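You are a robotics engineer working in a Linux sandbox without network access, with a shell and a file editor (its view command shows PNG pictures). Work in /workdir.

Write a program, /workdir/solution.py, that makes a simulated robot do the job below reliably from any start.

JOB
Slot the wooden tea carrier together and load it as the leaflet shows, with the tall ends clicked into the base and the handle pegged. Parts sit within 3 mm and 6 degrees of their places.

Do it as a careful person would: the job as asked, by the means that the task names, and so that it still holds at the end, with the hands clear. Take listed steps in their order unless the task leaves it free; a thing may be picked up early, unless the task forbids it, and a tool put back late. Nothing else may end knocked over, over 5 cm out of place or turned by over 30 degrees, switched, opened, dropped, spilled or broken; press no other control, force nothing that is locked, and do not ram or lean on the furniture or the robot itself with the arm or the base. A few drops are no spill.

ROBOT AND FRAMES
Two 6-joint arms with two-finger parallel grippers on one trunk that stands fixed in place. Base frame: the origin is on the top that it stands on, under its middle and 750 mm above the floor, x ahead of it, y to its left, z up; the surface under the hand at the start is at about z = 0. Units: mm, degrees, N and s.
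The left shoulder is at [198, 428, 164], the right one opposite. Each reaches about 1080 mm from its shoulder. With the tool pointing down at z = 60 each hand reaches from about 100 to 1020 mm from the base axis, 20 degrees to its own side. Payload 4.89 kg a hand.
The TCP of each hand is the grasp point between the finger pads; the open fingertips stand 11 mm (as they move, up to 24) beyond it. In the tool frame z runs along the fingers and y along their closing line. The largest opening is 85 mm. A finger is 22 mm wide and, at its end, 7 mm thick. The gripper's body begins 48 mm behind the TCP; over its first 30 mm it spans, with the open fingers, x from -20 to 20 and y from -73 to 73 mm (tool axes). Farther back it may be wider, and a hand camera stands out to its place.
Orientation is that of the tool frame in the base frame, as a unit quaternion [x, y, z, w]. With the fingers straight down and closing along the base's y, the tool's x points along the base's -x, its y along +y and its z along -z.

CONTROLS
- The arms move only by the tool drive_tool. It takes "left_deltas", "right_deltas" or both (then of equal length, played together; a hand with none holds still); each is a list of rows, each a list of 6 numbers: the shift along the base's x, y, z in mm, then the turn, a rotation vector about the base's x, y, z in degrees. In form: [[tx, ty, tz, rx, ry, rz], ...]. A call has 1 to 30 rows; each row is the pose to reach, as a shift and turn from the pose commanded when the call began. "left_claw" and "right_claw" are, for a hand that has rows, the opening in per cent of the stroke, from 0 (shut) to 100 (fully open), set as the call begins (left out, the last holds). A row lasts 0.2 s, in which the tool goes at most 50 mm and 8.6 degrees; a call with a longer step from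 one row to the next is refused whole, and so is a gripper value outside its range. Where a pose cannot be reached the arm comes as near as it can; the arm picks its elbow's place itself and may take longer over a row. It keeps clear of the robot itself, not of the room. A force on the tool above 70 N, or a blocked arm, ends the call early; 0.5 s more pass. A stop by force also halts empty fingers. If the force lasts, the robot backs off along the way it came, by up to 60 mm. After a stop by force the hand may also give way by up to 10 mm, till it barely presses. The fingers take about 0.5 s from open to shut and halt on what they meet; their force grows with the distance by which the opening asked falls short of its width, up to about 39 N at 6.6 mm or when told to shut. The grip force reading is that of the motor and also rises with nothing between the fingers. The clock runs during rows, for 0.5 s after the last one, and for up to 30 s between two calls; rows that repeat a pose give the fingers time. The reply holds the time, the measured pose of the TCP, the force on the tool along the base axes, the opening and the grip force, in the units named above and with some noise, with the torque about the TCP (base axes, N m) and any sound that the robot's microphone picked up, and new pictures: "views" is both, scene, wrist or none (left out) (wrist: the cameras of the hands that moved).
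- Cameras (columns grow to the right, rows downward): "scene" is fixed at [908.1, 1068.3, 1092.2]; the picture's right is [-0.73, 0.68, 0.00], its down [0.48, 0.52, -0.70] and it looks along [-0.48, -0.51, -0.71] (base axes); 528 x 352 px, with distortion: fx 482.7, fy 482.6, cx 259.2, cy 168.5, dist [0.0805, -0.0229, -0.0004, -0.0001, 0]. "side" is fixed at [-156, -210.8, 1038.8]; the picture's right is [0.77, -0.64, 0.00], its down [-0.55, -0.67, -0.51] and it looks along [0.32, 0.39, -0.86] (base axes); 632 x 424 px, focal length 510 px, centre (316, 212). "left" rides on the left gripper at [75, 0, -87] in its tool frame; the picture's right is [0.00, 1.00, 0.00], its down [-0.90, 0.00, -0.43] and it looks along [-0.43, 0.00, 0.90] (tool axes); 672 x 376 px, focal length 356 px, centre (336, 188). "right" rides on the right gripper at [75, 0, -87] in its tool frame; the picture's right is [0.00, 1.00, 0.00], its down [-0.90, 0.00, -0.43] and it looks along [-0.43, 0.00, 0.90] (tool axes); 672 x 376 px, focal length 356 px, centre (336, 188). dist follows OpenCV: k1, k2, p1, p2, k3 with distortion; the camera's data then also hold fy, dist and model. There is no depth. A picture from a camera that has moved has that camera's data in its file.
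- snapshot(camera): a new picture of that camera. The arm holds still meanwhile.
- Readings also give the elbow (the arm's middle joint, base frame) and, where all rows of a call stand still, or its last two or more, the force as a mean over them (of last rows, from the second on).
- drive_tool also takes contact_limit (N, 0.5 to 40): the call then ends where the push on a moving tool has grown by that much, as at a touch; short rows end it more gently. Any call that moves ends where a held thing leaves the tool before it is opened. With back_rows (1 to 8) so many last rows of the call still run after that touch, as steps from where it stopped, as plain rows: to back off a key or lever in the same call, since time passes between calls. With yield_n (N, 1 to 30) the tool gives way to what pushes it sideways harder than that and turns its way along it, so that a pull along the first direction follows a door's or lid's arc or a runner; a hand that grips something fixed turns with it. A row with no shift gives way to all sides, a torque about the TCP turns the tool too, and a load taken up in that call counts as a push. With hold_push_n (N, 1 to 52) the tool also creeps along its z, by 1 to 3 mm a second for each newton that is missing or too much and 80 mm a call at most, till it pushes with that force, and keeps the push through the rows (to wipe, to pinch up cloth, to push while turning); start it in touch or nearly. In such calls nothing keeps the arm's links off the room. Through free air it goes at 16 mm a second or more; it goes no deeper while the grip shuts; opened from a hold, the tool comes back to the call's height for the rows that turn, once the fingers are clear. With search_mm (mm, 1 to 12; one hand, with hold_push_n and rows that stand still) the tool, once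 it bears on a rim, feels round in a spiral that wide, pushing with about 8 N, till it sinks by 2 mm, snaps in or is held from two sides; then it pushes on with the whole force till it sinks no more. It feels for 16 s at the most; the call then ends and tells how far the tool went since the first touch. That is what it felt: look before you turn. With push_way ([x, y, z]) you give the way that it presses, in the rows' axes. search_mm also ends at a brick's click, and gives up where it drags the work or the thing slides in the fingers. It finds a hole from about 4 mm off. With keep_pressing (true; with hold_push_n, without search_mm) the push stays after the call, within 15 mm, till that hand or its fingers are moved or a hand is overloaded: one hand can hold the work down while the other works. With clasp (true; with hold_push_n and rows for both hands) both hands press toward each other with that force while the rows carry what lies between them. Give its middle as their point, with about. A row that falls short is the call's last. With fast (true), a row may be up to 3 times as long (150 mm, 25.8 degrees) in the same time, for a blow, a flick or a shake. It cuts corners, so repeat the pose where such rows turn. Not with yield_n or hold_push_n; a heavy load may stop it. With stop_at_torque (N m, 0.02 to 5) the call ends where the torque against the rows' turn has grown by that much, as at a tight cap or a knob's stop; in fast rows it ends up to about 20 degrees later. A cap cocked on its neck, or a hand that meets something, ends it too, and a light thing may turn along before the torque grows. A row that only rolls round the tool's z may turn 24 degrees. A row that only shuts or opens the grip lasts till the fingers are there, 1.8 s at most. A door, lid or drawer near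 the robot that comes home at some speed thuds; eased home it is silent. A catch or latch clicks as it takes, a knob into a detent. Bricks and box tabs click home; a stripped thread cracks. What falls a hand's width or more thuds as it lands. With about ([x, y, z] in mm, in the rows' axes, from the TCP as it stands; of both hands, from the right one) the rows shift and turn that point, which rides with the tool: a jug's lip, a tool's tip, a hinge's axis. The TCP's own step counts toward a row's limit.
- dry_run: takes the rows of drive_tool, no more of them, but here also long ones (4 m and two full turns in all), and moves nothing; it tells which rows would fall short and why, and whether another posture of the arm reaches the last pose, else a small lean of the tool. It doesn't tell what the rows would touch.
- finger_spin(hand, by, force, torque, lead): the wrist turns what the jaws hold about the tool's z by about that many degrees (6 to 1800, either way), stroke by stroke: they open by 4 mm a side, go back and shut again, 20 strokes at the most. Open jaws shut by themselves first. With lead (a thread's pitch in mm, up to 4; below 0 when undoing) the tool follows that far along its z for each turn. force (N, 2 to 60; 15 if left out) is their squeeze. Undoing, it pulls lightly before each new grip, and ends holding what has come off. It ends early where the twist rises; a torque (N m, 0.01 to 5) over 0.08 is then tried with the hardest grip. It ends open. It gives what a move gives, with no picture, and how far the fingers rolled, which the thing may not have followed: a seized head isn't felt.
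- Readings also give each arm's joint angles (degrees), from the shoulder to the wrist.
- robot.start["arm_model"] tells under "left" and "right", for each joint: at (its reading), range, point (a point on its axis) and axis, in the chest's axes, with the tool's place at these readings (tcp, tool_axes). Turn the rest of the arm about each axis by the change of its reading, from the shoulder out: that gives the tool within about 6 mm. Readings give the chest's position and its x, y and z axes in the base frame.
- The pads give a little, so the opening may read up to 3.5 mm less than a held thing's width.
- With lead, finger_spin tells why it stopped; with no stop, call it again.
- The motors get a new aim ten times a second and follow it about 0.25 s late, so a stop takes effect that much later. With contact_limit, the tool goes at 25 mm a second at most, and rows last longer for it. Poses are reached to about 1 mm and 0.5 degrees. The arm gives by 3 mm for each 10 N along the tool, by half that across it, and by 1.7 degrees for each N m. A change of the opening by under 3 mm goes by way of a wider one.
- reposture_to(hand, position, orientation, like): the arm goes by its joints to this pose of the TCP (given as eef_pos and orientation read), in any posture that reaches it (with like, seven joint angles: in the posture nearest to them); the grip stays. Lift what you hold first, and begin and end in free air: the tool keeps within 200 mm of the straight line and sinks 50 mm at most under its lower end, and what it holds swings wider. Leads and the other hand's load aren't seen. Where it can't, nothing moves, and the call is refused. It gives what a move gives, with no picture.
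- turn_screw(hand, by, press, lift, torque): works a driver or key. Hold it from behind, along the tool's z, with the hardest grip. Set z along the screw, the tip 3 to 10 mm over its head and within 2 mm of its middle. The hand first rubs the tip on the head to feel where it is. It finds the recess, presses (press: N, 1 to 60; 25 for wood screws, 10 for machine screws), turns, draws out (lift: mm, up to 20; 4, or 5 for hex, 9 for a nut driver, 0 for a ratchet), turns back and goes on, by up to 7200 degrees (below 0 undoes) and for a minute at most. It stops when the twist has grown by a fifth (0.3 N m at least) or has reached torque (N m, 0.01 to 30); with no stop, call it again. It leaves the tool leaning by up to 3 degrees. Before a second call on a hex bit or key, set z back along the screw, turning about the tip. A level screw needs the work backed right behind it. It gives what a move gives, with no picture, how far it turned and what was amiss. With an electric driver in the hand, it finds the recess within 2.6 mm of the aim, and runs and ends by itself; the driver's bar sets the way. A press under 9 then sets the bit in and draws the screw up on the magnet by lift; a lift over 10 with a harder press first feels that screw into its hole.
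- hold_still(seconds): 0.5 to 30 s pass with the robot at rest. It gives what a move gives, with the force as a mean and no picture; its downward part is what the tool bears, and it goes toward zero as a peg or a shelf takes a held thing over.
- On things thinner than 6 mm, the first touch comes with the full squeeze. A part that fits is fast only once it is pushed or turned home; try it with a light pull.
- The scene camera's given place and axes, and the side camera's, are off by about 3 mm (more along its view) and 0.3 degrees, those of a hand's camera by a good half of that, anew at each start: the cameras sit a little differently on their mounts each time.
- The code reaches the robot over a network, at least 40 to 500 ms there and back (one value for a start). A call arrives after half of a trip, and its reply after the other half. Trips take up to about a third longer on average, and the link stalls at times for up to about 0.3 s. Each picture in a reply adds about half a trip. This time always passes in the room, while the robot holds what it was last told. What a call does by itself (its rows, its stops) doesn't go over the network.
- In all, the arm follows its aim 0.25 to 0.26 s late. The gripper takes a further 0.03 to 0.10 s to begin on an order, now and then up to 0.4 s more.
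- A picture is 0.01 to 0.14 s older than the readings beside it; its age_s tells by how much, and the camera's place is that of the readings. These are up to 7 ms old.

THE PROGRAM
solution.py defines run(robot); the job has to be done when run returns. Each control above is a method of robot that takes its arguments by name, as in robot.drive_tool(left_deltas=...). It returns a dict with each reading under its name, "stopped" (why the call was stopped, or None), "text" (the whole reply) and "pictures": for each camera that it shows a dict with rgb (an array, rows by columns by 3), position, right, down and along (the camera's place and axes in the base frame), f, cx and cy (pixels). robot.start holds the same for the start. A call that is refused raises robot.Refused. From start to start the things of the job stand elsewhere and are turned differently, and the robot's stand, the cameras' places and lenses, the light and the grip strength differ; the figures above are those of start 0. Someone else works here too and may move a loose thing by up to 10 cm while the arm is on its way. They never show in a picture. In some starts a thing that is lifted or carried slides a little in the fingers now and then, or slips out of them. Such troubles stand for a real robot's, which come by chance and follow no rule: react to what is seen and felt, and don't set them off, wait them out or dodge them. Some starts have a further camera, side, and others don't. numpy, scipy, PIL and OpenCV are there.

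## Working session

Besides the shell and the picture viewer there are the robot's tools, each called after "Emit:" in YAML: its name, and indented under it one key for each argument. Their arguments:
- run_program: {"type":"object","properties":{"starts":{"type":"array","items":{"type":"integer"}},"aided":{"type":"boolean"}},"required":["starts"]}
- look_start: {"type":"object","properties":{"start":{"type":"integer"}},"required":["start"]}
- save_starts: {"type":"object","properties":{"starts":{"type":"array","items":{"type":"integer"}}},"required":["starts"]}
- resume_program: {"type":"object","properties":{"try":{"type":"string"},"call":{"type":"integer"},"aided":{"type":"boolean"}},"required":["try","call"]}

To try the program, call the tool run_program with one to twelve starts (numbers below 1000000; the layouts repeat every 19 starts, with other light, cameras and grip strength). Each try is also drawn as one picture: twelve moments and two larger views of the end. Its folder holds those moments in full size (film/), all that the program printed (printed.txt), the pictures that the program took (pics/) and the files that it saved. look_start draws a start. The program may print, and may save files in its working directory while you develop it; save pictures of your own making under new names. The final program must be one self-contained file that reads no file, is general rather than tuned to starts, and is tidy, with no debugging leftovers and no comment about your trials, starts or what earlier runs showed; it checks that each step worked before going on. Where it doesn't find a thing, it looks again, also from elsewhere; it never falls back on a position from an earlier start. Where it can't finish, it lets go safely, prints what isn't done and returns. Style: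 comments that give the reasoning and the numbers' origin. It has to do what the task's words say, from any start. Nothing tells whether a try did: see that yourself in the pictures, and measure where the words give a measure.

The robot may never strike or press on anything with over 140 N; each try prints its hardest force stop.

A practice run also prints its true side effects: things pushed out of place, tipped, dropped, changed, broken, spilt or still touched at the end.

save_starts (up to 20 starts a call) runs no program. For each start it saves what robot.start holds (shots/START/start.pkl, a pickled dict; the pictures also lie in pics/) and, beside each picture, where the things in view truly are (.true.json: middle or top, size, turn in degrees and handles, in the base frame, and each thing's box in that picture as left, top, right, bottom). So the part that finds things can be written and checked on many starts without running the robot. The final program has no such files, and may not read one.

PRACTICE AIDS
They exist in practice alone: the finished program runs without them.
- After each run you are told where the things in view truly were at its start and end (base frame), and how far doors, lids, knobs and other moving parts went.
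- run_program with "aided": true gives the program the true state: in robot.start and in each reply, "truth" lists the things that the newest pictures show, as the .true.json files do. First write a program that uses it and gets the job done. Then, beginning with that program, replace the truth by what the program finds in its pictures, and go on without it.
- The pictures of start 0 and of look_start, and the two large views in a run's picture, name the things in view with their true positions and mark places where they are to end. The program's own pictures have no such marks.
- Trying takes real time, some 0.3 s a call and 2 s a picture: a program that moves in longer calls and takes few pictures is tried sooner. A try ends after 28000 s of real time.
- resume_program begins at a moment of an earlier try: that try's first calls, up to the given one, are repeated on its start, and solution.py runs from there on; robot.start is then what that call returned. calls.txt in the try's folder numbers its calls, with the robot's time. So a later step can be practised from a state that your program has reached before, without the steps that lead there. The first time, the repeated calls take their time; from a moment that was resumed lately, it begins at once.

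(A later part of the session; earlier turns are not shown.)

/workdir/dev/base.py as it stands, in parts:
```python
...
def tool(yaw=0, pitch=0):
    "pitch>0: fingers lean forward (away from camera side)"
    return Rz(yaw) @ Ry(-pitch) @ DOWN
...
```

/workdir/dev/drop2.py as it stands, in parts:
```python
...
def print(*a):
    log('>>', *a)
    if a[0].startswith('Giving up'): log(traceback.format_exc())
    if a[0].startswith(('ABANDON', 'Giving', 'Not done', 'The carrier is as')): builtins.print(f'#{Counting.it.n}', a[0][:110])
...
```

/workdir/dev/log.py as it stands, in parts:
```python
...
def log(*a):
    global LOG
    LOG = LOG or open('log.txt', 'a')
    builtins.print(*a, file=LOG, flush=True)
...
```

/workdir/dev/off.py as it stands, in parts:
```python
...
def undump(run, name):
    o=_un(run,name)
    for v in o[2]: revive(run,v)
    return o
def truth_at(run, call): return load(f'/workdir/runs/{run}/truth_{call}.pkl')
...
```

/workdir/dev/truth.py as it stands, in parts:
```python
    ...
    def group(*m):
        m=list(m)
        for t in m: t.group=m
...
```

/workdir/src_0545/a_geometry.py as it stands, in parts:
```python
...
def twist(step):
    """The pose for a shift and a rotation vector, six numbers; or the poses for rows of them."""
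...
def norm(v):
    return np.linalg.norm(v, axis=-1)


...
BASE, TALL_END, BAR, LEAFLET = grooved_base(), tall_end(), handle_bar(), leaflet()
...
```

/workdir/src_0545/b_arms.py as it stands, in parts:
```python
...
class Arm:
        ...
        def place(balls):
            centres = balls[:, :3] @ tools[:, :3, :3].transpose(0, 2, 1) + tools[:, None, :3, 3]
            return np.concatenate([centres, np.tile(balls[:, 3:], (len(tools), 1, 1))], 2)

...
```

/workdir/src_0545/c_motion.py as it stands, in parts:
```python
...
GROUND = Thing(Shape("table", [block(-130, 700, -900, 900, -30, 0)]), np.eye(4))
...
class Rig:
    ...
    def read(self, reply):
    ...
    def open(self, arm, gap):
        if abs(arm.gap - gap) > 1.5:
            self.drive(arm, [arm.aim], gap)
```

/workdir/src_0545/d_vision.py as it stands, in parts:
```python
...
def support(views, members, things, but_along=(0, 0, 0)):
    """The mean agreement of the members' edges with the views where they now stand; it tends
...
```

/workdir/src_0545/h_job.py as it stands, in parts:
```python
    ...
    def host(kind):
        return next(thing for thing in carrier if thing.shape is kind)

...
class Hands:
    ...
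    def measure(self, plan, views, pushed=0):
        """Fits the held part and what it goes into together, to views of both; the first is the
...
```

```bash
cd /workdir; cat dev/off.py; cat dev/lg.sh; dev/lg.sh 039_start132 470 560 200 | head -90
```

```text
"offline access to logged states and dumps: job=state(run,call); obj=undump(run,name)"
import warnings; warnings.simplefilter('ignore')
import os; os.environ['OMP_NUM_THREADS']='1'
exec(open('/workdir/dev/vt.py').read())
import io, re
def _un(run, name):
    n=int(run.split('start')[1]); rb=FakeRobot(n%19)
    g={k:v for k,v in globals().items() if isinstance(v,(type,Shape,Thing))}; g['ROBOT']=rb
    class U(pickle.Unpickler):
        def persistent_load(s,k): return g[k]
    return U(open(f'/workdir/runs/{run}/{name}.pkl','rb')).load()
def state(run, call): return _un(run,f'state_{call}')[0]
_pics={}
def revive(run, v):
    if run not in _pics: _pics[run]={f[:-5]+'.png':np.array((lambda p:p.get('camera',p))(json.load(open(f)))['position']) for f in glob.glob(f'/workdir/runs/{run}/pics/*.json') if '.true' not in f}
    c=[f for f,p in _pics[run].items() if norm(p-v.position)<0.3]
    num=lambda f:int(f.split('/')[-1].split('_')[0])
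    f=min(c,key=lambda f:(round(norm(_pics[run][f]-v.position),2),abs(num(f)-1.06*v.call)))
    v.rgb=cv2.imread(f)[:,:,::-1].copy(); v.light=LINEAR[v.rgb]; v.field=edge_field(v.rgb); v.file=f
def undump(run, name):
    o=_un(run,name)
    for v in o[2]: revive(run,v)
    return o
def truth_at(run, call): return load(f'/workdir/runs/{run}/truth_{call}.pkl')
def views_of(run, first=0, last=10**6, rig=None):
    "the hand pictures of a run as Views (arm gaps open), by call number"
    n=int(run.split('start')[1]); rb=FakeRobot(n%19); rig=rig or Rig(rb); views={}
    for a in rig.arms: a.tool=moved(a.tool,(420-a.tool[2,3])*Z); a.q=a.solve(a.tool)[0]
    for f in sorted(glob.glob(f'/workdir/runs/{run}/pics/*.png')):
        k=int(f.split('/')[-1].split('_')[0])
        if k==0 or k>last: continue
        arm=[a for a in rig.arms if a.name in f.split('/')[-1]][0]
        p=dict(rb.start['pictures'][arm.name]); p.update(pic_of(f))
        arm.tool=camera_pose(p)@inv(arm.lens); arm.q=arm.solve(arm.tool)[0]
        if k>=first: views[k]=View(arm,rig.other(arm),p)
    return rig,views
#!/bin/bash
# lg.sh run from to : log lines between two call numbers
awk -v a=$2 -v b=$3 '/^   #[0-9]+ /{n=substr($1,2)+0} n>=a && n<=b' /workdir/runs/$1/log.txt | sed 's/np.float64//g; s/\(left\|right\) joints allow[^]]*]//g; s/stopped in row \([0-9]*\).*tool got/STOP\1/; s/contact_limit/cl/; s/  */ /g' | cut -c1-${4:-170}
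 #470 t857 r 5 [167.7 298.7 79.8] F [-0.7 0.3 0.2] gap 14.9 
 #471 t859 r 6 [167.2 297.7 216.3] F [-0.5 -0.2 0.3] gap 14.9 
== step at #471 real 1116s cpu 75s
 #472 t860 l 1 [ 80. 198.1 642. ] F [-0.7 0.3 -0.6] gap 28.3 
 #473 t862 r 6 [296.2 282.7 215.2] F [ 0.4 -0.1 0.4] gap 14.9 
 #474 snap right
 confirm base True [-0.2 1.5 -0.1] 0.68
 #475 t863 r 1 [295.3 283.1 215.2] F [-0.2 0. 0.3] gap 14.9 
 #476 t864 r 3 {'cl': 3} [295.3 283.1 200.2] F [-0.1 0.1 -0.2] gap 14.9 
 #477 t867 l 11 [129.4 279.6 316.4] F [ 0.5 -0.1 -0.7] gap 28.3 
 #478 snap left
 #479 snap right
 measured m479 peg 2 slip [-2.1 0. -0.6 -0. 3.4 0. ] host [-0.1 -0.2 0.4 0. ] sup [23 55] goal [-2.1 -0.2 45.4 0.4 3.4 0.2] TRUE [130. 2.1 167. ] tilt 0 yaw -78 mine-true [ 0.1 -1.6 -0. ] tilt 3.4
 #480 t870 r 5 {'cl': 3} [295.2 280.3 182.6] F [ 0.1 -0.6 -0.6] gap 14.9 
 #481 t870 r 2 [294.6 282.4 182.6] F [-0.3 -0.3 -1.1] gap 14.9 
 #482 t871 r 2 [294.6 282.4 182.6] F [ 0. -0.7 -0.8] gap 14.9 
 #483 t874 r 8 {'cl': 8} [295.7 281.8 166.2] F [ 0.1 -0.1 -0.3] gap 14.9 
 #484 t876 r 8 {'cl': 4} [295. 282. 155.5] F [-0.1 0.9 0.2] gap 14.9 STOP8
 peg True [-0.1 -0.2 0.8 -0. 0. -0.2]
 #485 t877 r 1 {'right_claw': 28.235294117647058} [295. 281.9 155.4] F [-0.3 0.7 0.5] gap 23.5 
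 #486 t878 r 6 [294.6 282. 185.5] F [-0.2 -0.1 0.4] gap 23.5 
 #487 t879 r 1 [294.6 282. 190.8] F [-0.2 0. 0.7] gap 23.5 
 #488 t880 r 1 {'right_claw': 0.0} [294.6 282. 190.8] F [-0.9 0.7 0.4] gap 0.1 
 #489 t881 r 1 [294.3 280.1 190.9] F [-0.2 0.6 0.1] gap 0.1 
 #490 t883 r 11 {'cl': 3} [294.8 278.8 179.5] F [-0.2 -0.2 1.2] gap 0.1 STOP8
 #491 t884 r 1 [294.8 279. 188.7] F [ 0.6 -0.2 -0.6] gap 0.1 
 peg top 1.7
 #492 snap right
 #493 snap left
 error c493 peg 2 0 [0.8 0.4 0.5 0. ] sup 0.39 TRUE [130. 2.1 121. ] tilt 0 yaw -79 mine-true [ 0.9 -1.5 0.3] tilt 0.1
>> The peg is in its place.
== step at #493 real 1144s cpu 77s
GRASP peg [376.5 651. 0. 0. -0. 0. ] left grip [ 0.9 0. 53. 180. -15. 180. ] to handle bar [-130. 0. -10. 0. 0. 0.] drop 0
 #494 t887 l 1 {'left_claw': 38.8235294117647} [129.3 279.5 316.4] F [ 0.7 -0.9 0.1] gap 33.7 
 #495 t892 r 19 [ 18.9 -199.6 641. ] F [ 0.4 -0.1 -0.2] gap 0.1 
 #496 t896 l 17 [375.6 652.6 188.4] F [-1. -0.2 0.3] gap 33.7 
 #497 snap left
 confirm peg True [-0.9 0.8 -0. ] 0.72
 #498 t898 l 6 [375.4 653.4 81.7] F [ 0.5 -0.2 -0.1] gap 33.7 
 #499 snap left
 confirm peg True [-0. 0.1 -0. ] 0.72
 #500 t899 l 2 [374.4 652. 84.1] F [ 0. -1.1 0.1] gap 33.7 
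 #501 t900 l 2 [375.6 652.6 84. ] F [-0.1 0.3 -0.1] gap 33.7 
 #502 t901 l 2 [375.6 652.7 84.1] F [ 0. 0.4 -1.1] gap 33.7 
 #503 t903 l 8 {'cl': 5} [376.2 653.6 54.2] F [-0.6 0.4 -0.2] gap 33.7 
 #504 t904 l 1 {'left_claw': 0.0} [375.1 653.9 54.2] F [-0.3 0.6 -0.5] gap 14.7 
 grasped at [375.6 651.9 0. 0. -0. -0. ] hold off [1.1 0. 0.1 0. 0. 0. ]
 #505 t906 l 5 [375.8 653.3 84.2] F [ 0.1 -0.6 0.2] gap 14.7 
 #506 t908 l 6 [375.5 653.3 218.3] F [-0.3 -0.1 -0.6] gap 14.7 
== step at #506 real 1165s cpu 79s
 #507 t912 l 19 [291.8 23.9 217.4] F [ 0. 0.4 -0.2] gap 14.7 
 #508 snap left
 confirm base True [ 1.8 -1.2 0.3] 0.68
 #509 t913 l 1 [293.7 25.5 215.3] F [-0.9 0.5 0.2] gap 14.7 
 #510 t914 l 2 {'cl': 3} [293.6 25.3 203.8] F [ 0.2 -0.3 0.3] gap 14.7 
 #511 t918 r 13 [180.8 -6.4 283.1] F [0.7 0.4 0.2] gap 0.1 
 #512 snap right
 #513 snap left
 measured m513 peg 2 slip [ 8. 0.1 -5.9 -0.1 5.2 -0. ] host [-0.2 -0.6 -0.6 -0.2] sup [16 12] goal [-9. -0. 52.7 0.3 5.2 -0.1] TRUE [-128. 1.5 166. ] tilt 0 yaw -76 mine-true [-8. -0.5 7.9] tilt 5.1
>> Trouble: there is no room to put the peg in as it is held.
 #514 t920 l 1 {'cl': 8} [294. 26.5 210.6] F [-0.2 0.3 -0.6] gap 14.7 
== step at #514 real 1185s cpu 80s
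 #515 t923 r 14 [ -42. -219.4 640.6] F [-1.1 1.7 -0.2] gap 0.1 
 #516 t926 l 13 [293.8 21.2 206.8] F [0.1 0.2 0.1] gap 14.7 
 #517 t929 l 12 [294.1 14. 210.8] F [-0.5 0. -0.7] gap 14.7 
 #518 snap left
 confirm base True [-0.8 -0.2 0. ] 0.75
 #519 t930 l 1 [293.9 12.7 208.4] F [-0.7 -0.5 -0.1] gap 14.7 
 #520 t932 l 3 {'cl': 3} [293.6 13. 196. ] F [-0.4 0.4 -0.5] gap 14.7 
 #521 t937 r 17 [ 565.6 -258.9 598. ] F [-0.1 0.1 -0.2] gap 0.1 
 #522 t942 r 17 [ 623.5 -188. 447.1] F [-0.5 -0.3 0.6] gap 0.1 
 #523 t946 r 16 [407.8 52.5 281.5] F [-0.1 0.8 -0.5] gap 0.1 
 #524 snap right
 #525 snap left
 measured m525 peg 2 slip [-3.2 0. 1.2 -0. 1.1 -0. ] host [-0.1 0.1 0.7 0.1] sup [ 6 27] goal [ 0.4 -2.2 41.5 0.1 1.2 -0.1] TRUE [-136. 1.5 158. ] tilt 5 yaw -77 mine-true [5.9 1.6 5.1] tilt 1.2
 #526 t948 l 4 {'cl': 3} [293.3 15.3 184.1] F [ 0.4 -1. 1.9] gap 14.7 STOP4
 #527 t949 l 1 [293.4 15.4 187.3] F [-1. 0.6 0.2] gap 14.7 
 #528 t950 l 1 {'cl': 3} [296.2 17.4 187.5] F [-0.4 -0.5 -0.1] gap 14.7 
 #529 t951 l 2 [294.1 16.9 188.5] F [-0.9 -1.3 0.9] gap 14.7 
 #530 t952 l 2 [294.8 16.5 187.4] F [-0.1 0.4 -0.1] gap 14.7 
 #531 t953 l 2 [295.3 17.4 188.3] F [-0.1 0. 0.9] gap 14.7 
 #532 t954 l 11 {'cl': 8} [295.5 17.4 183.9] F [-0.1 -0.4 0.7] gap 14.7 STOP6
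 #533 t955 l 1 [295.3 17.4 187.4] F [-0.6 -1.6 0. ] gap 14.7 
 #534 t956 l 1 {'cl': 3} [296.5 14.1 187.3] F [-0.2 0.2 -0.6] gap 14.7 
 #535 t957 l 2 [296.3 14.2 188.1] F [0.2 0.5 0.3] gap 14.7 
 #536 t958 l 2 [296.7 15.4 187.2] F [ 0.9 0.6 -0.5] gap 14.7 
 #537 t959 l 2 [296.5 14.4 188.3] F [-0.9 0.2 -0.4] gap 14.7 
 #538 t961 l 11 {'cl': 8} [296.7 13.9 183.9] F [-0.6 0.8 1.9] gap 14.7 STOP5
 #539 t962 l 1 [295.9 14.3 187.5] F [-0.4 0.7 0.3] gap 14.7 
 #540 t962 l 1 {'cl': 3} [292.6 14.2 187.6] F [ 0.2 -0.5 0.1] gap 14.7 
```

```bash
cd /workdir; ls runs/039_start132 | grep -E "^m5(13|25|[3-9])" ; python3 - <<'E'
import cv2,numpy as np
ims=[cv2.imread(f'/workdir/runs/039_start132/{n}.jpg') for n in ('m513_0','m513_1','m525_0','m525_1')]
ims=[cv2.resize(i,None,fx=.6,fy=.6,interpolation=cv2.INTER_AREA) for i in ims]
cv2.imwrite('/workdir/v/p.png',np.vstack([np.hstack(ims[:2]),np.hstack(ims[2:])]))
E
```

```text
m513.pkl
m513_0.jpg
m513_1.jpg
m525.pkl
m525_0.jpg
m525_1.jpg
m55.pkl
m55_0.jpg
m55_1.jpg
m579.pkl
m579_0.jpg
m579_1.jpg
```

View /workdir/v/p.png

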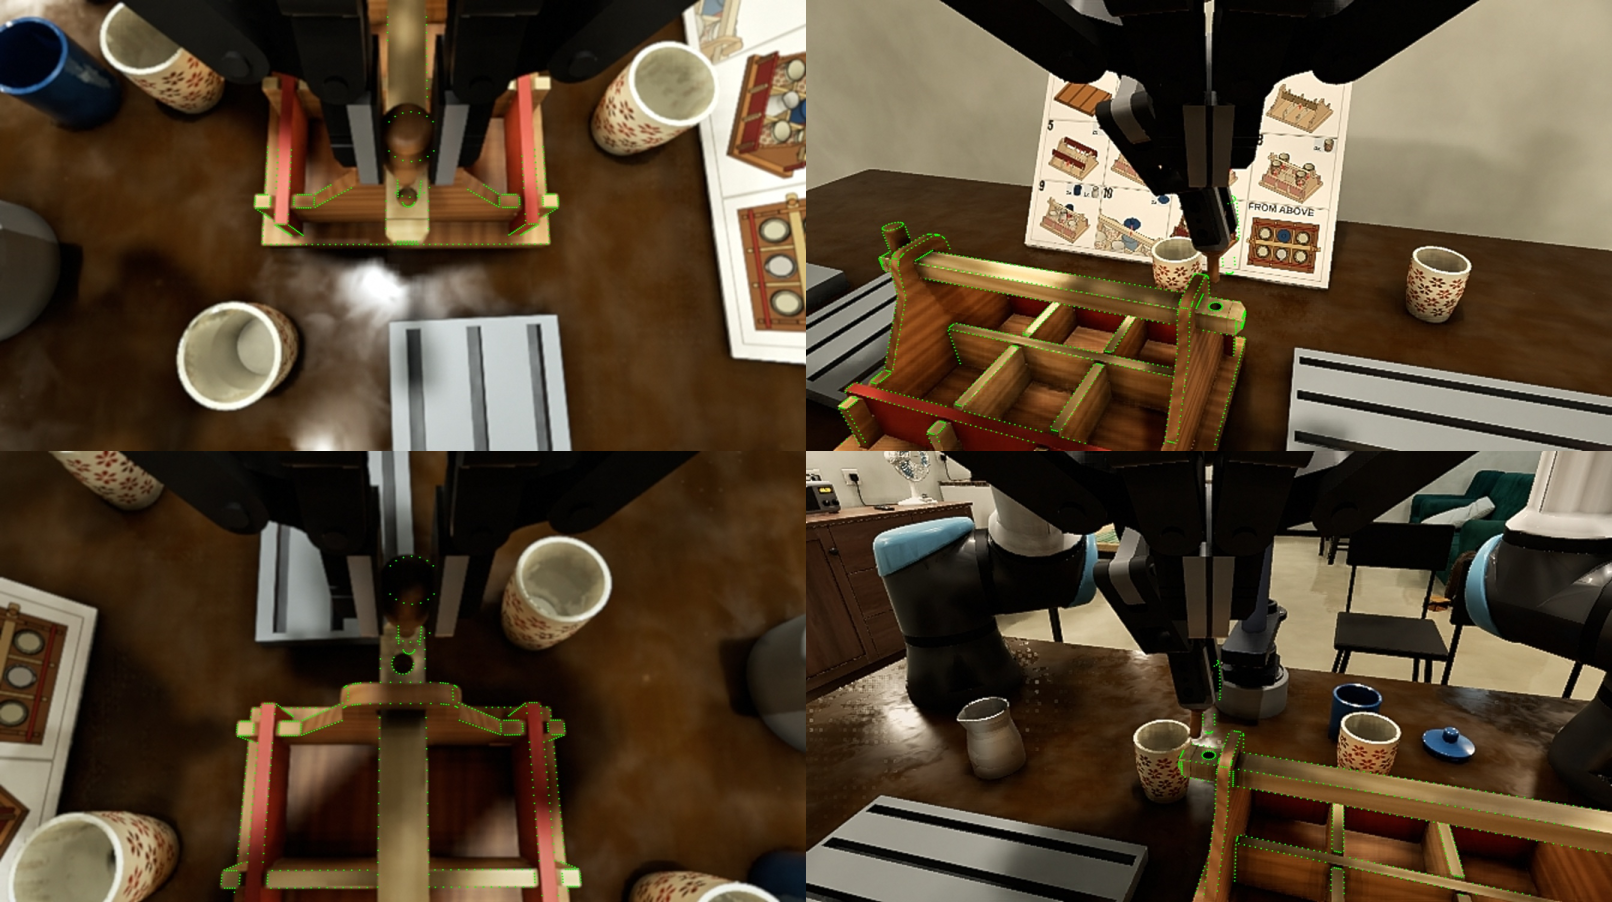

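```bash
cd /workdir; grep -h "measured m[0-9]* peg" runs/03[789]_*/log.txt | wc -l; for r in runs/03[789]_*; do grep "measured m[0-9]* peg" $r/log.txt | sed "s|^|${r#runs/}|" ; done | python3 -c "
import sys,re
for l in sys.stdin:
    m=re.search(r'^(\S+) measured (m\d+) peg (\d) slip \[(.*?)\].*sup \[(.*?)\].*mine-true \[(.*?)\]',l)
    if not m: print('?',l[:150]); continue
    slip=[float(x) for x in m[4].split()]; e=[float(x) for x in m[6].split()]; s=[int(x) for x in m[5].split()]
    if max(abs(e[0]),abs(e[1]))>1.9 or min(s)<25 or abs(slip[0])>3: print(m[1],m[2],m[3],'slip',slip[0],slip[2],slip[4],'sup',s,'err',e)
"
```

```text
98
037_start101 m457 2 slip -0.4 -0.4 1.2 sup [13, 26] err [0.3, -1.4, -0.3]
037_start102 m458 2 slip -0.3 0.6 1.6 sup [32, 21] err [-0.1, 0.4, -0.7]
037_start105 m456 2 slip -0.5 0.8 0.9 sup [24, 60] err [-0.5, -0.3, -0.1]
037_start107 m392 2 slip -0.5 0.9 1.8 sup [22, 18] err [0.5, 0.0, -1.3]
037_start112 m422 2 slip -1.5 0.9 1.5 sup [35, 12] err [-0.5, 0.2, -1.1]
038_start113 m753 2 slip -4.0 2.8 5.1 sup [31, 31] err [1.3, 0.1, -2.9]
038_start114 m551 2 slip 0.8 0.1 1.8 sup [20, 16] err [0.7, -1.4, -0.4]
038_start115 m452 2 slip 0.1 -0.6 0.2 sup [43, 14] err [-0.1, -1.4, 0.4]
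038_start116 m435 2 slip -1.1 0.2 1.6 sup [38, 10] err [1.0, -0.1, -0.0]
038_start119 m731 2 slip -3.5 3.0 5.2 sup [30, 4] err [0.3, 1.0, -2.8]
038_start119 m931 2 slip 0.3 -3.0 1.3 sup [35, 15] err [0.4, 0.4, 0.2]
038_start119 m988 2 slip 1.6 -4.2 5.0 sup [44, 36] err [19.5, -14.3, 5.0]
038_start120 m378 2 slip -2.6 0.0 3.8 sup [22, 60] err [0.9, -0.5, -0.6]
038_start120 m412 2 slip -1.4 0.2 1.8 sup [35, 19] err [0.8, 1.2, -0.9]
038_start121 m357 2 slip -1.7 0.1 1.7 sup [27, 15] err [1.1, 1.4, -0.5]
038_start122 m485 2 slip -1.2 3.2 1.0 sup [23, 18] err [4.7, -0.6, -23.1]
039_start119 m378 2 slip -0.1 -0.0 1.5 sup [36, 18] err [-1.3, 0.2, 0.3]
039_start126 m368 2 slip 2.1 -1.3 -2.8 sup [12, 36] err [-1.4, -0.9, 1.3]
039_start128 m373 2 slip 1.0 -0.5 1.1 sup [40, 15] err [-1.2, 2.0, 0.3]
039_start132 m479 2 slip -2.1 -0.6 3.4 sup [23, 55] err [0.1, -1.6, -0.0]
039_start132 m513 2 slip 8.0 -5.9 5.2 sup [16, 12] err [-8.0, -0.5, 7.9]
039_start132 m525 2 slip -3.2 1.2 1.1 sup [6, 27] err [5.9, 1.6, 5.1]
039_start132 m579 2 slip 2.8 14.0 -1.9 sup [27, 11] err [10.0, 1.1, -8.7]
039_start132 m628 2 slip -7.7 -9.1 -3.3 sup [15, 44] err [-0.2, 1.1, -0.8]
039_start133 m353 2 slip -1.7 0.8 2.2 sup [35, 23] err [-0.6, 1.4, -0.5]
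```

```bash
cd /workdir; cat dev/vt.py | head -30; dev/lg.sh 039_start132 560 660 200 | grep -v "^ #" ; cat dev/b7.py
```

```text
import sys, glob, pickle, time
src=''.join(open(f).read() for f in sorted(glob.glob('/workdir/src/*.py')))
exec(src)
np.set_printoptions(precision=2, suppress=True, linewidth=170)
def load(f): return pickle.load(open(f,'rb'))
class FakeRobot:
    def __init__(s,n=0): s.start=load(f'/workdir/shots/{n}/start.pkl')
    class Refused(Exception): pass
def view_of(f, rig):
    d=load(f); rig.read(d['read']); p=d['pic']
    arm=min(rig.arms,key=lambda a:norm(a.tool[:3,3]-p['position']))
    arm.tool=moved(camera_pose(p)@inv(arm.lens),arm.level*Z)
    return View(arm,rig.other(arm),p)
SH={'grooved base':BASE,'tall end':TALL_END,'cross board':CROSS,'centre board':CENTRE,'side rail':RAIL,'handle bar':BAR,'locking peg':PEG,'flowered tea cup':CUP,'steel creamer':CREAMER,'blue sugar pot':POT,'blue pot lid':LID}
def draw(view, members, things=(), s=2, crop=None, gain=1.0):
    im=(255*(view.rgb[:,:,::-1]/255.)**(1/gain)).astype(np.uint8)
    im=cv2.resize(im,None,fx=s,fy=s,interpolation=cv2.INTER_CUBIC)
    P,T,E=edges_in(view,list(members),things)
    uv=(view.project(P)+.5)*s-.5
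    for p in uv: cv2.circle(im,tuple(np.round(p*8).astype(int)),6,(0,255,0),-1,cv2.LINE_AA,3)
    if crop is not None and len(uv):
        a=np.maximum(uv.min(0)-crop*s,0).astype(int); b=(uv.max(0)+crop*s).astype(int); im=im[a[1]:b[1],a[0]:b[0]]
    return np.ascontiguousarray(im[::-1,::-1])
def sheet(ims,name,width=1600):
    rows=[];row=[];w=0
    for i in ims:
        if row and w+i.shape[1]>width: rows.append(row);row=[];w=0
        row.append(i);w+=i.shape[1]+3
    rows.append(row)
    rows=[np.hstack([np.pad(i,((0,max(j.shape[0] for j in r)-i.shape[0]+3),(0,3),(0,0))) for i in r]) for r in rows]
 peg False [ 4. -0.6 32.3 0.2 -0.2 -0.1]
 measured m579 peg 2 slip [ 2.8 0.1 14. -0.1 -1.9 -0. ] host [-0.6 0.2 -0.2 0.2] sup [27 11] goal [-5. -0.1 31.6 -0. -1.6 0.1] TRUE [-134. -0.6 162. ] tilt 6 yaw -77 mine-true [10. 1.1 -8.7] tilt 1.6
 peg False [ 3.2 -0.3 20.3 0.1 0.1 -0.1]
 measured m628 peg 2 slip [-7.7 -0. -9.1 0. -3.3 0. ] host [-0.3 -0.4 -0.3 0.2] sup [15 44] goal [11.5 -1.8 52.6 -0.7 -3.2 -0.1] TRUE [-140. 0.6 175. ] tilt 4 yaw -77 mine-true [-0.2 1.1 -0.8] tilt 3.
 peg True [ 0.6 0.6 11.7 0.2 -0.1 0.1]
 peg top -1.1
 error c642 peg 2 0 [0.1 0.2 0.7 0.3] sup 0.31 TRUE [-129. -1.4 121. ] tilt 0 yaw -78 mine-true [-1.3 1.3 0.4] tilt 0.2
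>> The peg is in its place.
== step at #642 real 1416s cpu 84s
GRASP cup [459.2 106.4 0. 0. -0. -0. ] right grip [ -0. 24.6 79. 180. 0. 180. ] to base [ 76. -37. 18. 0. 0. 0.] drop 0
 confirm cup True [-0.6 0.7 -0. ] 0.77
 confirm cup True [ 0.1 -0.4 0. ] 0.69
 grasped at [458.7 106.7 0. 0. 0. 0. ] hold off [0.7 0. 0.4 0. 0.1 0. ]
== step at #655 real 1448s cpu 91s
 confirm base True [-0.4 0.8 -0.1] 0.74
"b7.py [patch.py] [old] [kinds]: held wooden parts measured after a made-up slide along their length"
exec(open('/workdir/dev/off.py').read())
import multiprocessing as mp
cv2.setNumThreads(1)
for a in sys.argv[1:]:
    if a.endswith('.py'): exec(open(a).read())
if 'old' in sys.argv: find_lengthwise=lambda *a,**k:None
C=[]
for f in sorted(glob.glob('/workdir/runs/03[478]*/log.txt')):
    for l in open(f):
        m=re.match(r' measured (m\d+) (handle bar|side rail|centre board|cross board|tall end) .*TRUE.*mine-true',l)
        if m: C.append((f.split('/')[-2],m[1],m[2]))
def one(k):
    run,name,kind=C[k]; hands,plan,views,kw=undump(run,name); thing,arm=plan.thing,plan.arm; r=np.random.default_rng(k)
    if plan.place.host is GROUND or plan.place.host.group[0].shape is not BASE: return None
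    d=0 if 'near' in sys.argv else r.choice([-1,1])*r.uniform(5,22)
    thing.pose=thing.pose@pose(d); arm.grip=inv(arm.tool)@thing.pose; t0=time.process_time()
    hands.measure(plan,views,**kw); base=plan.place.host.group[0]
    ts=[t for v in views for t in truth_at(run,v.call)]; b=[t for t in ts if t['name']=='grooved base'][-1]
    t=min([t for t in ts if kind.split()[-1] in t['name'].split()[1:] and 'rack' not in t['name']],key=lambda t:norm(np.array(t['centre'])-thing.middle))
    e=thing.pose[:3,:3].T@((thing.middle-base.middle)-(np.array(t['centre'])-b['centre']))
    return kind,run[4:],name,d,e,time.process_time()-t0
kinds=[a for a in sys.argv[1:] if a in ('bar','rail','centre','cross','tall')] or ['bar','rail','centre','cross','tall']
N=int(os.environ.get('N',40)); K=[]
for kind in kinds:
    ks=[k for k,c in enumerate(C) if kind in c[2]]; K+=[ks[i] for i in np.linspace(0,len(ks)-1,min(N,len(ks))).astype(int)]
K+=[k for k,c in enumerate(C) if c[0]=='038_start119' and 'bar' in c[2] and 'bar' in kinds and k not in K]
with mp.Pool(2) as p: S=[s for s in p.map(one,K,2) if s]
for kind in kinds:
    s=[x for x in S if kind in x[0]]; e=np.array([x[4] for x in s]); bad=np.abs(e[:,0])>2.5
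    print(kind,len(s),'wrong',bad.sum(),'rms of rest',np.sqrt((e[~bad]**2).mean(0)),'cpu',round(np.mean([x[5] for x in s]),2))
    if 'all' in sys.argv: [print('   ',x[1],x[2],round(x[3],1),x[4]) for x in s if abs(x[4][0])>2.5]
```

```bash
cd /workdir; cat src/a_geometry.py
```

```text
"""Slots the wooden tea carrier together and loads it, in the leaflet's order.

The hand cameras find the parts and fit their edge models. Each grasp and path is chosen with
a model of both arms and of what stands on the table. Joints are made by feel, because their
play (0.4 mm a side) is finer than the arms' steps, and each is checked before the next one.
Units: mm, degrees, N. A pose is a 4 x 4 matrix in the base frame unless it is named otherwise.
"""
import collections
import contextlib
import copy
import functools
import heapq
import itertools

import cv2
import numpy as np
from scipy import ndimage
from scipy.spatial import cKDTree
from scipy.spatial.transform import Rotation

X, Y, Z = np.eye(3)


class Trouble(Exception):
    """A step did not work out; the text says what was seen or felt."""


class Missing(Trouble):
    """Things that belong together are not where they were believed to be. They are likeliest
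    to be in `region`: near there, or near the places that they have passed."""

    def __init__(self, group, text=None, passed=()):
        super().__init__(text or f"the {group[0].name} is not where it was")
        self.group = group
        self.region = around([group[0].middle, *passed], 150)  # people move things by up to 100


class NoWay(Trouble):
    """No free way was found, or the robot would not follow it; nothing was touched."""


# ---------------------------------------------------------------------------------------------
# Poses
# ---------------------------------------------------------------------------------------------

def pose(x=0.0, y=0.0, z=0.0, yaw=0.0, pitch=0.0, roll=0.0):
    T = np.eye(4)
    T[:3, :3] = Rotation.from_euler("ZYX", [yaw, pitch, roll], degrees=True).as_matrix()
    T[:3, 3] = x, y, z
    return T


def inv(T):
    out = np.eye(4)
    out[:3, :3] = T[:3, :3].T
    out[:3, 3] = -T[:3, :3].T @ T[:3, 3]
    return out


def apply(T, points):
    return np.asarray(points, float) @ T[:3, :3].T + T[:3, 3]


def twist(step):
    """The pose for a shift and a rotation vector, six numbers; or the poses for rows of them."""
    step = np.asarray(step, float)
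    T = np.tile(np.eye(4), (*step.shape[:-1], 1, 1))
    T[..., :3, :3] = Rotation.from_rotvec(step[..., 3:], degrees=True).as_matrix()
    T[..., :3, 3] = step[..., :3]
    return T


def untwist(T):
    return np.r_[T[:3, 3], Rotation.from_matrix(T[:3, :3]).as_rotvec(degrees=True)]


def moved(T, shift):
    out = T.copy()
    out[:3, 3] += shift
    return out


def delta(start, end):
    """The shift and turn in base axes from one pose to another: a row of drive_tool."""
    turn = Rotation.from_matrix(end[:3, :3] @ start[:3, :3].T)
    return np.r_[end[:3, 3] - start[:3, 3], turn.as_rotvec(degrees=True)]


def between(start, end, share):
    step = delta(start, end) * share
    T = twist(step)
    T[:3, :3] = T[:3, :3] @ start[:3, :3]
    T[:3, 3] += start[:3, 3]
    return T


def norm(v):
    return np.linalg.norm(v, axis=-1)


def unit(v):
    return v / np.maximum(norm(v), 1e-9)[..., None]


def yaw_of(T):
    return np.degrees(np.arctan2(T[1, 0], T[0, 0]))


def tilt_of(T):
    return np.degrees(np.arccos(np.clip(T[2, 2], -1, 1)))


def wrap(angle, period=360):
    return (angle + period / 2) % period - period / 2


def around(points, reach):
    """The ranges of x and y within reach of the points."""
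    return tuple(zip(np.min(points, 0)[:2] - reach, np.max(points, 0)[:2] + reach))


def beads(start, end, spacing):
    """Evenly spaced points from start to end, both included."""
    start, end = np.array(start, float), np.array(end, float)
    return np.linspace(start, end, max(2, int(np.ceil(norm(end - start) / spacing)) + 1))


FINGERS_DOWN = pose(pitch=180)  # the tool's z down and its camera on the side of -x


def tool_at(x, y, z, yaw=0.0, lean=0.0):
    """A tool pose. A lean above 0 points the fingers away from the camera's side."""
    return pose(x, y, z, yaw, -lean) @ FINGERS_DOWN


# ---------------------------------------------------------------------------------------------
# Shapes: solids to keep clear of, balls for when they are carried, and edges to look for
# ---------------------------------------------------------------------------------------------

def lift_outline(points, axis, level):
    """Points of a flat outline in space; the outline's axes are the two other than `axis`."""
    return np.insert(np.asarray(points, float), axis, level, axis=1)


def outward_normals(outline):
    sides = np.roll(outline, -1, 0) - outline
    area = np.sum(outline[:, 0] * sides[:, 1] - outline[:, 1] * sides[:, 0])
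    return unit(np.c_[sides[:, 1], -sides[:, 0]]) * np.sign(area)


class Solid:
    """A convex outline drawn out along one axis from low to high."""

    def __init__(self, outline, axis, low, high):
        outline = np.array(outline, float)
        sides = outward_normals(outline)
        self.normals = np.vstack([lift_outline(sides, axis, 0), np.eye(3)[axis], -np.eye(3)[axis]])
        self.offsets = np.r_[np.sum(sides * outline, 1), high, -low]
        self.corners = np.vstack([lift_outline(outline, axis, level) for level in (low, high)])

    def distance(self, points):
        heights = points @ self.normals.T - self.offsets
        side, cap = heights[..., :-2].max(-1), heights[..., -2:].max(-1)
        outside = np.hypot(np.maximum(side, 0), np.maximum(cap, 0))
        return outside + np.minimum(np.maximum(side, cap), 0)

    def hides(self, eye, points, grow):
        """Whether the solid, grown all round, stands between the eye and each point."""
        room = self.offsets + grow - self.normals @ eye
        rate = (points - eye) @ self.normals.T
        rate[np.abs(rate) < 1e-9] = 1e-9
        reach = room / rate
        enter = np.where(rate < 0, reach, 0).max(1)
        leave = np.where(rate > 0, reach, 1).min(1)
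        return np.maximum(enter, 0) < np.minimum(leave, 1)


def block(x0, x1, y0, y1, z0, z1):
    return Solid([(x0, y0), (x1, y0), (x1, y1), (x0, y1)], 2, z0, z1)


def drum(radius, z0, z1):
    angles = np.radians(np.arange(0, 360, 22.5))
    return Solid(radius * np.c_[np.cos(angles), np.sin(angles)], 2, z0, z1)


def mirrored(half):
    """An outline that is symmetric about its second axis, from its right half."""
    return list(half) + [(-a, b) for a, b in reversed(half)]


def outline_edges(outline, axis, low, high, hole=False):
    """Edges of a drawn-out outline as (start, end, one face's normal, the other's)."""
    outline = np.array(outline, float)
    sides = lift_outline(outward_normals(outline), axis, 0) * (-1 if hole else 1)
    lower, upper = (lift_outline(outline, axis, level) for level in (low, high))
    cap, edges = np.eye(3)[axis], []
    for i in range(len(outline)):
        j = (i + 1) % len(outline)
        edges += [(lower[i], lower[j], sides[i], -cap), (upper[i], upper[j], sides[i], cap)]
        if sides[i] @ sides[j] < 0.8:
            edges.append((lower[j], upper[j], sides[i], sides[j]))
    return edges


class Shape:
    """A thing's form in its own frame, whose origin is the middle of its foot.

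    edges are straight; rings are (x, radius, z, +1 for an outer or -1 for an inner rim, +1 if
    the flat face looks up); walls are (radius, z, radius, z) of turned surfaces, which show
    only their contour.
    """

    def __init__(self, name, solids, balls=(), edges=(), rings=(), walls=(), pitch=4.0):
        self.name, self.solids, self.walls = name, solids, walls
        self.balls = np.array(balls, float).reshape(-1, 4)
        self.corners = np.vstack([solid.corners for solid in solids])
        self.low, self.high = self.corners.min(0), self.corners.max(0)
        self.middle, self.radius = (self.low + self.high) / 2, norm(self.high - self.low) / 2
        self.box = np.array(list(itertools.product(*zip(self.low, self.high))))  # odd ones on top
        self.round = len(walls) > 0
        rows = []  # point, tangent, two normals, number of the edge
        for number, (start, end, first, second) in enumerate(edges):
            start, end = np.array(start, float), np.array(end, float)
            length = norm(end - start)
            along = (end - start) / length
            if length >= 5:  # shorter edges drown in the blur of their corners
                spacing = pitch if length > 20 else 1.5
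                rows += [np.r_[point, along, first, second, number]
                         for point in beads(start + 2 * along, end - 2 * along, spacing)]
        for number, (x, radius, z, outer, up) in enumerate(rings, len(edges)):
            for a in np.linspace(0, 2 * np.pi, int(np.clip(2.5 * radius, 20, 56)), False):
                out = np.array([np.cos(a), np.sin(a), 0])
                rows.append(np.r_[radius * out + (x, 0, z), np.cross(Z, out), outer * out, up * Z,
                                  number])
        self.samples = np.array(rows).reshape(-1, 13)

    def distance(self, points):
        return np.min([solid.distance(points) for solid in self.solids], 0)

    def edges_seen_from(self, eye):
        """Points, tangents and edge numbers of the edges that face the eye (own frame)."""
        s = self.samples
        sight = unit(eye - s[:, :3])
        s = s[np.maximum(np.sum(sight * s[:, 6:9], 1), np.sum(sight * s[:, 9:12], 1)) > 0.05]
        parts = [s[:, [0, 1, 2, 3, 4, 5, 12]]]
        away, heading = max(norm(eye[:2]), 1e-6), np.arctan2(eye[1], eye[0])
        for number, (r0, z0, r1, z1) in enumerate(self.walls):
            # The contour lies where the wall's normal is square to the line of sight.
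            slope = (r1 - r0) / (z1 - z0)
            cosine = (r0 + slope * (eye[2] - z0)) / away
            for side in (-1, 1) if abs(cosine) < 0.95 else ():
                a = heading + side * np.arccos(cosine)
                ends = [np.array([r * np.cos(a), r * np.sin(a), z]) for r, z in ((r0, z0), (r1, z1))]
                points = beads(*ends, 2.5)
                tail = np.r_[unit(ends[1] - ends[0]), -3 * number - side - 2]
                parts.append(np.c_[points, np.tile(tail, (len(points), 1))])
        s = np.vstack(parts)
        return s[:, :3], s[:, 3:6], s[:, 6]


def balls_along(path, radius, spacing):
    return [(*point, radius) for start, end in zip(path, path[1:])
            for point in beads(start, end, spacing)]


# The kit's sizes, measured on hand-camera pictures redrawn on a millimetre grid.
BASE_TOP, GROOVE_FLOOR = 18.0, 8.0
END_GROOVE, CROSS_GROOVE, RAIL_NOTCH = 114.0, 38.0, 74.0  # from the carrier's middle
WINDOW = 115.0     # the middle of a tall end's 20 x 16 window above its foot
PEG_HOLE = 130.0   # from the bar's middle
PEG_SHAFT = 24.0   # the length of a peg below its head
RACK_FLOOR, BAR_REST = 5.0, 24.0  # where boards stand in their racks and the bar lies on its own
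END_SLOTS, RAIL_SLOTS = (-60, -20, 20, 60), (-40, 0, 40)


def notched(level, depth, places):
    """Outline points, toward -x, of 9 mm notches with 2.5 mm chamfers; depth < 0 cuts down."""
    lip = np.sign(depth) * 2.5
    return [(x + dx, level + dz) for x in sorted(places, reverse=True) for dx, dz in (
        (7, 0), (4.5, lip), (4.5, depth), (-4.5, depth), (-4.5, lip), (-7, 0))]


def board(name, outline, pieces, holes=()):
    """An 8 mm board along x. The solid pieces are convex and leave the notches filled."""
    edges = outline_edges(outline, 1, -4, 4)
    for hole in holes:
        edges += outline_edges(hole, 1, -4, 4, hole=True)
    balls = []
    for piece in pieces:
        piece = np.array(piece, float)
        inner = lift_outline(piece - 4 * np.sign(piece - piece.mean(0)), 1, 0)
        balls += balls_along([*inner, inner[0]], 4.5, 14)
    return Shape(name, [Solid(piece, 1, -4, 4) for piece in pieces], balls, edges)


def plain_board(name, half, height, top=(), bottom=()):
    outline = ([(half, 0), (half, height)] + notched(height, -21, top)
               + [(-half, height), (-half, 0)] + notched(0, 21.5, bottom)[::-1])
    return board(name, outline, [mirrored([(half, 0), (half, height)])])


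def tall_end():
    neck = [(25, 100), (22.5, 125), (19.5, 131), (13, 134)]
    outline = mirrored([(90, 0), (90, 52)] + notched(52, -21, [RAIL_NOTCH]) + [(55, 52)] + neck)
    pieces = [mirrored([(90, 0), (90, 52)]), mirrored([(55, 52), (25, 100)]), mirrored(neck)]
    return board("tall end", outline, pieces, [mirrored([(10, WINDOW - 8), (10, WINDOW + 8)])])


def grooved_base():
    def top_edges(x, half_x, half_y, hole):
        outline = [(x + a * half_x, b * half_y) for a, b in ((-1, -1), (1, -1), (1, 1), (-1, 1))]
        edges = outline_edges(outline, 2, 0, BASE_TOP, hole)
        return [edge for edge in edges if min(edge[0][2], edge[1][2]) > 0]

    edges = top_edges(0, 134, 98, False)
    for x in (-END_GROOVE, -CROSS_GROOVE, CROSS_GROOVE, END_GROOVE):
        edges += top_edges(x, 4.5, 90.6, True)
    rim = [(x, y, 10) for x, y in ((-125, -89), (125, -89), (125, 89), (-125, 89), (-125, -89))]
    return Shape("base", [block(-134, 134, -98, 98, 0, BASE_TOP)], balls_along(rim, 9.5, 12), edges)


def handle_bar():
    outline = mirrored([(146, -9), (149, -6), (149, 6), (146, 9)])
    edges = outline_edges(outline, 2, 0, 14)
    edges = [edge for edge in edges if max(abs(edge[0][0]), abs(edge[1][0])) < 149]
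    for end in (-1, 1):  # the tips are chamfered by 3 mm all round
        edges += [((149 * end, -6, z), (149 * end, 6, z), end * X, up * Z)
                  for z, up in ((11, 1), (3, -1))]
        edges += [((149 * end, 6 * side, 3), (149 * end, 6 * side, 11), end * X, side * Y)
                  for side in (-1, 1)]
    return Shape("handle bar", [block(-146, 146, -9, 9, 0, 14)],
                 balls_along([(-141, 0, 7), (141, 0, 7)], 9, 12), edges,
                 rings=[(x, 4.4, 14, -1, 1) for x in (-PEG_HOLE, PEG_HOLE)])


def rack(name, half_x, half_y, height, slots=(), half_slot=0):
    """A block with 10 mm slots along x; only the edges of its top show."""
    edges = outline_edges(mirrored([(half_x, -half_y), (half_x, half_y)]), 2, 0, height)
    for y in slots:
        edges += outline_edges(mirrored([(half_slot, y - 5), (half_slot, y + 5)]), 2, 0, height, hole=True)
    return Shape(name, [block(-half_x, half_x, -half_y, half_y, 0, height)],
                 edges=[edge for edge in edges if edge[3][2] > 0])


def leaflet():
    """420 x 300 mm, leaning back at 60 degrees over a foot 200 deep; origin under its lower edge."""
    corners = [(0, -210, 2), (0, 210, 2), (150, 210, 262), (150, -210, 262)]
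    face = np.array([-0.866, 0, 0.5])
    edges = [(corners[i - 1], corners[i], face, face) for i in range(4)]
    return Shape("leaflet", [Solid([(0, 0), (200, 0), (152, 262), (149, 262)], 1, -210, 210)],
                 edges=edges, pitch=8)


def turned(name, steps, rings, walls, edges=()):
    """A round thing; steps are (radius, z0, z1) of the drums that make it up."""
    balls = []
    for radius, z0, z1 in steps:
        small = min(radius, 6.0, (z1 - z0) / 2)
        count = 1 if small == radius else int(np.ceil(radius / 2))
        for a in np.linspace(0, 2 * np.pi, count, False):
            foot = (radius - small) * np.array([np.cos(a), np.sin(a), 0])
            balls += balls_along([foot + (z0 + small) * Z, foot + (z1 - small) * Z], small, 16)
    return Shape(name, [drum(*step) for step in steps], balls, edges,
                 [(0, *ring) for ring in rings], walls)


def creamer():
    """A belly under a flared rim, which is drawn out toward +x for the spout."""
    edges = []
    for side in (-1, 1):  # the rim shows as a bright line with two edges
        rim = [(28 + side, -2.5), (28 + side, 2.5)] + [
            (21.6 + 1.2 * side) * np.array([np.cos(a), np.sin(a)]) for a in np.radians(np.linspace(44, 316, 15))]
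        edges += [edge for edge in outline_edges(rim, 2, 0, 74, hole=side < 0) if edge[3][2] > 0]
    return turned("creamer", [(26.5, 0, 42), (22.5, 42, 74)], [(26.2, 0.5, 1, -1)],
                  [(26.5, 3, 26.5, 25), (26, 31, 21, 53)], edges)


BASE, TALL_END, BAR, LEAFLET = grooved_base(), tall_end(), handle_bar(), leaflet()
CROSS = plain_board("cross board", 90, 52, top=(-RAIL_NOTCH, 0, RAIL_NOTCH))
CENTRE = plain_board("centre board", 108, 42, bottom=(-CROSS_GROOVE, CROSS_GROOVE))
RAIL = plain_board("side rail", 128, 42,
                   bottom=(-END_GROOVE, -CROSS_GROOVE, CROSS_GROOVE, END_GROOVE))
END_RACK = rack("end rack", 99, 77, 18, END_SLOTS, 92.5)
RAIL_RACK = rack("rail rack", 135, 57, 18, RAIL_SLOTS, 130.5)
BAR_RACK = rack("bar rack", 110, 36, BAR_REST)
PEG = turned("peg", [(3.7, 0, PEG_SHAFT), (7.5, PEG_SHAFT, 50)],
             [(6.8, 49, 1, 1), (7.3, PEG_SHAFT + 0.5, 1, -1), (2.2, 0, 1, -1)],
             [(7.5, 25, 7.5, 46), (3.7, 5, 3.7, 20)])
CUP = turned("cup", [(22, 0, 20), (25.5, 20, 40), (27.5, 40, 68)],
             [(27.5, 68, 1, 1), (24.3, 68, -1, 1)], [(22.5, 4, 27.3, 40), (27.5, 44, 27.5, 65)])
POT = turned("sugar pot", [(27, 0, 58)],
             [(27, 58, 1, 1), (23.5, 58, -1, 1), (26.5, 1.5, 1, -1)], [(27, 5, 27, 55)])
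CREAMER = creamer()
LID = turned("lid", [(27, 0, 10), (7.5, 10, 27)],
             [(26.8, 10, 1, 1), (27, 7, 1, -1), (7.3, 26, 1, 1)], [(7.5, 15, 7.5, 24)])

BOARDS, CROCKERY = (TALL_END, CROSS, CENTRE, RAIL), (CUP, POT, CREAMER, LID)

# The camera mast between the arms: foot, bracket and pole.
MAST = Shape("mast", [drum(56, 0, 75), block(-120, 80, -34, 34, 70, 112),
                      Solid([(-21, 100), (15, 100), (-210, 1050), (-246, 1050)], 1, -18, 18)])


class Thing:
    """Something on the table, in a hand or in the carrier, and where it is believed to be."""

    def __init__(self, shape, at):
        self.shape, self.pose = shape, at
        self.name = shape.name
        self.group = [self]  # the things that it stands in or with, itself included
        self.fallen = False  # whether it may lie any way up, and on anything

    @property
    def middle(self):
        return apply(self.pose, self.shape.middle)

    @property
    def balls(self):
        return np.c_[apply(self.pose, self.shape.balls[:, :3]), self.shape.balls[:, 3]]

    def leave(self):
        self.group.remove(self)
        self.group = [self]

    def join(self, host):
        self.group = host.group
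        self.group.append(self)
```

```bash
cd /workdir; cat > dev/b10.py <<'E'
"b10.py [patch.py] [slid] [all]: held pegs, measured as logged or after a made-up slide"
exec(open('/workdir/dev/off.py').read())
import multiprocessing as mp
cv2.setNumThreads(1)
for a in sys.argv[1:]:
    if a.endswith('.py'): exec(open(a).read())
C=[]
for f in sorted(glob.glob('/workdir/runs/03[4789]*/log.txt')):
    seen=0
    for l in open(f):
        if l.startswith('GRASP'): seen=0
        m=re.match(r' measured (m\d+) peg .*TRUE.*mine-true',l)
        if m:
            if not seen: C.append((f.split('/')[-2],m[1]))
            seen=1
def one(k):
    run,name=C[k]; hands,plan,views,kw=undump(run,name); thing,arm=plan.thing,plan.arm; r=np.random.default_rng(k)
    if plan.place.host is GROUND or plan.place.host.group[0].shape is not BASE or len(views)<2: return None
    d=np.zeros(6)
    if 'slid' in sys.argv:
        a=r.uniform(0,2*np.pi); s=r.uniform(3,8); d[[0,2]]=s*np.cos(a),s*np.sin(a)*.7; d[4]=r.normal(0,2)
    arm.grip=twist(d)@arm.grip; thing.pose=arm.tool@arm.grip; t0=time.process_time(); before=thing.middle
    hands.measure(plan,views,**kw); base=plan.place.host.group[0]
    ts=[t for v in views for t in truth_at(run,v.call)]; b=[t for t in ts if t['name']=='grooved base'][-1]
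    t=min([t for t in ts if 'peg' in t['name'].split()[1:]],key=lambda t:norm(np.array(t['centre'])-thing.middle))
    true=np.array(t['centre'])-b['centre']
    return run[4:],name,d,arm.tool[:3,:3].T@(thing.middle-base.middle-true),arm.tool[:3,:3].T@(before-base.middle-true),support(views,[thing],hands.rig.things),time.process_time()-t0
with mp.Pool(2) as p: S=[s for s in p.map(one,range(len(C)),2) if s]
e=np.array([x[3] for x in S]); bad=np.abs(e[:,0])>2.2
print(len(S),'wrong',bad.sum(),'rms of rest',np.sqrt((e[~bad]**2).mean(0)),'belief rms',np.sqrt(np.median(np.array([x[4] for x in S])**2,0)),'sup',np.percentile([x[5] for x in S],[5,25,50,75]),'cpu',round(np.mean([x[6] for x in S]),2))
if 'all' in sys.argv: [print('   ',x[0],x[1],x[2][[0,2,4]],'err',x[3],'belief err',x[4],round(x[5],2)) for x in S if abs(x[3][0])>2.2]
E
time python3 dev/b10.py all; python3 dev/b10.py slid all
```

```text
96 wrong 2 rms of rest [0.68 0.86 0.85] belief rms [0.56 0.56 0.39] sup [0.23 0.34 0.41 0.46] cpu 0.42
    start122 m485 [0. 0. 0.] err [12.97  0.63 19.72] belief err [13.67  0.48 16.53] 0.22
    start132 m513 [0. 0. 0.] err [ 9.79 -0.48 -5.52] belief err [-0.71 -0.65  0.06] 0.16
96 wrong 2 rms of rest [0.67 0.86 0.91] belief rms [3.76 0.56 2.42] sup [0.23 0.34 0.41 0.47] cpu 0.45
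    start122 m485 [-7.21  0.5   1.42] err [12.99  0.64 19.71] belief err [ 7.22  0.49 16.94] 0.22
    start132 m513 [ 5.69 -0.36  2.36] err [ 9.52 -0.48 -5.61] belief err [ 6.13 -0.65 -0.13] 0.19
real	0m25.027s
user	0m45.731s
sys	0m0.920s
```

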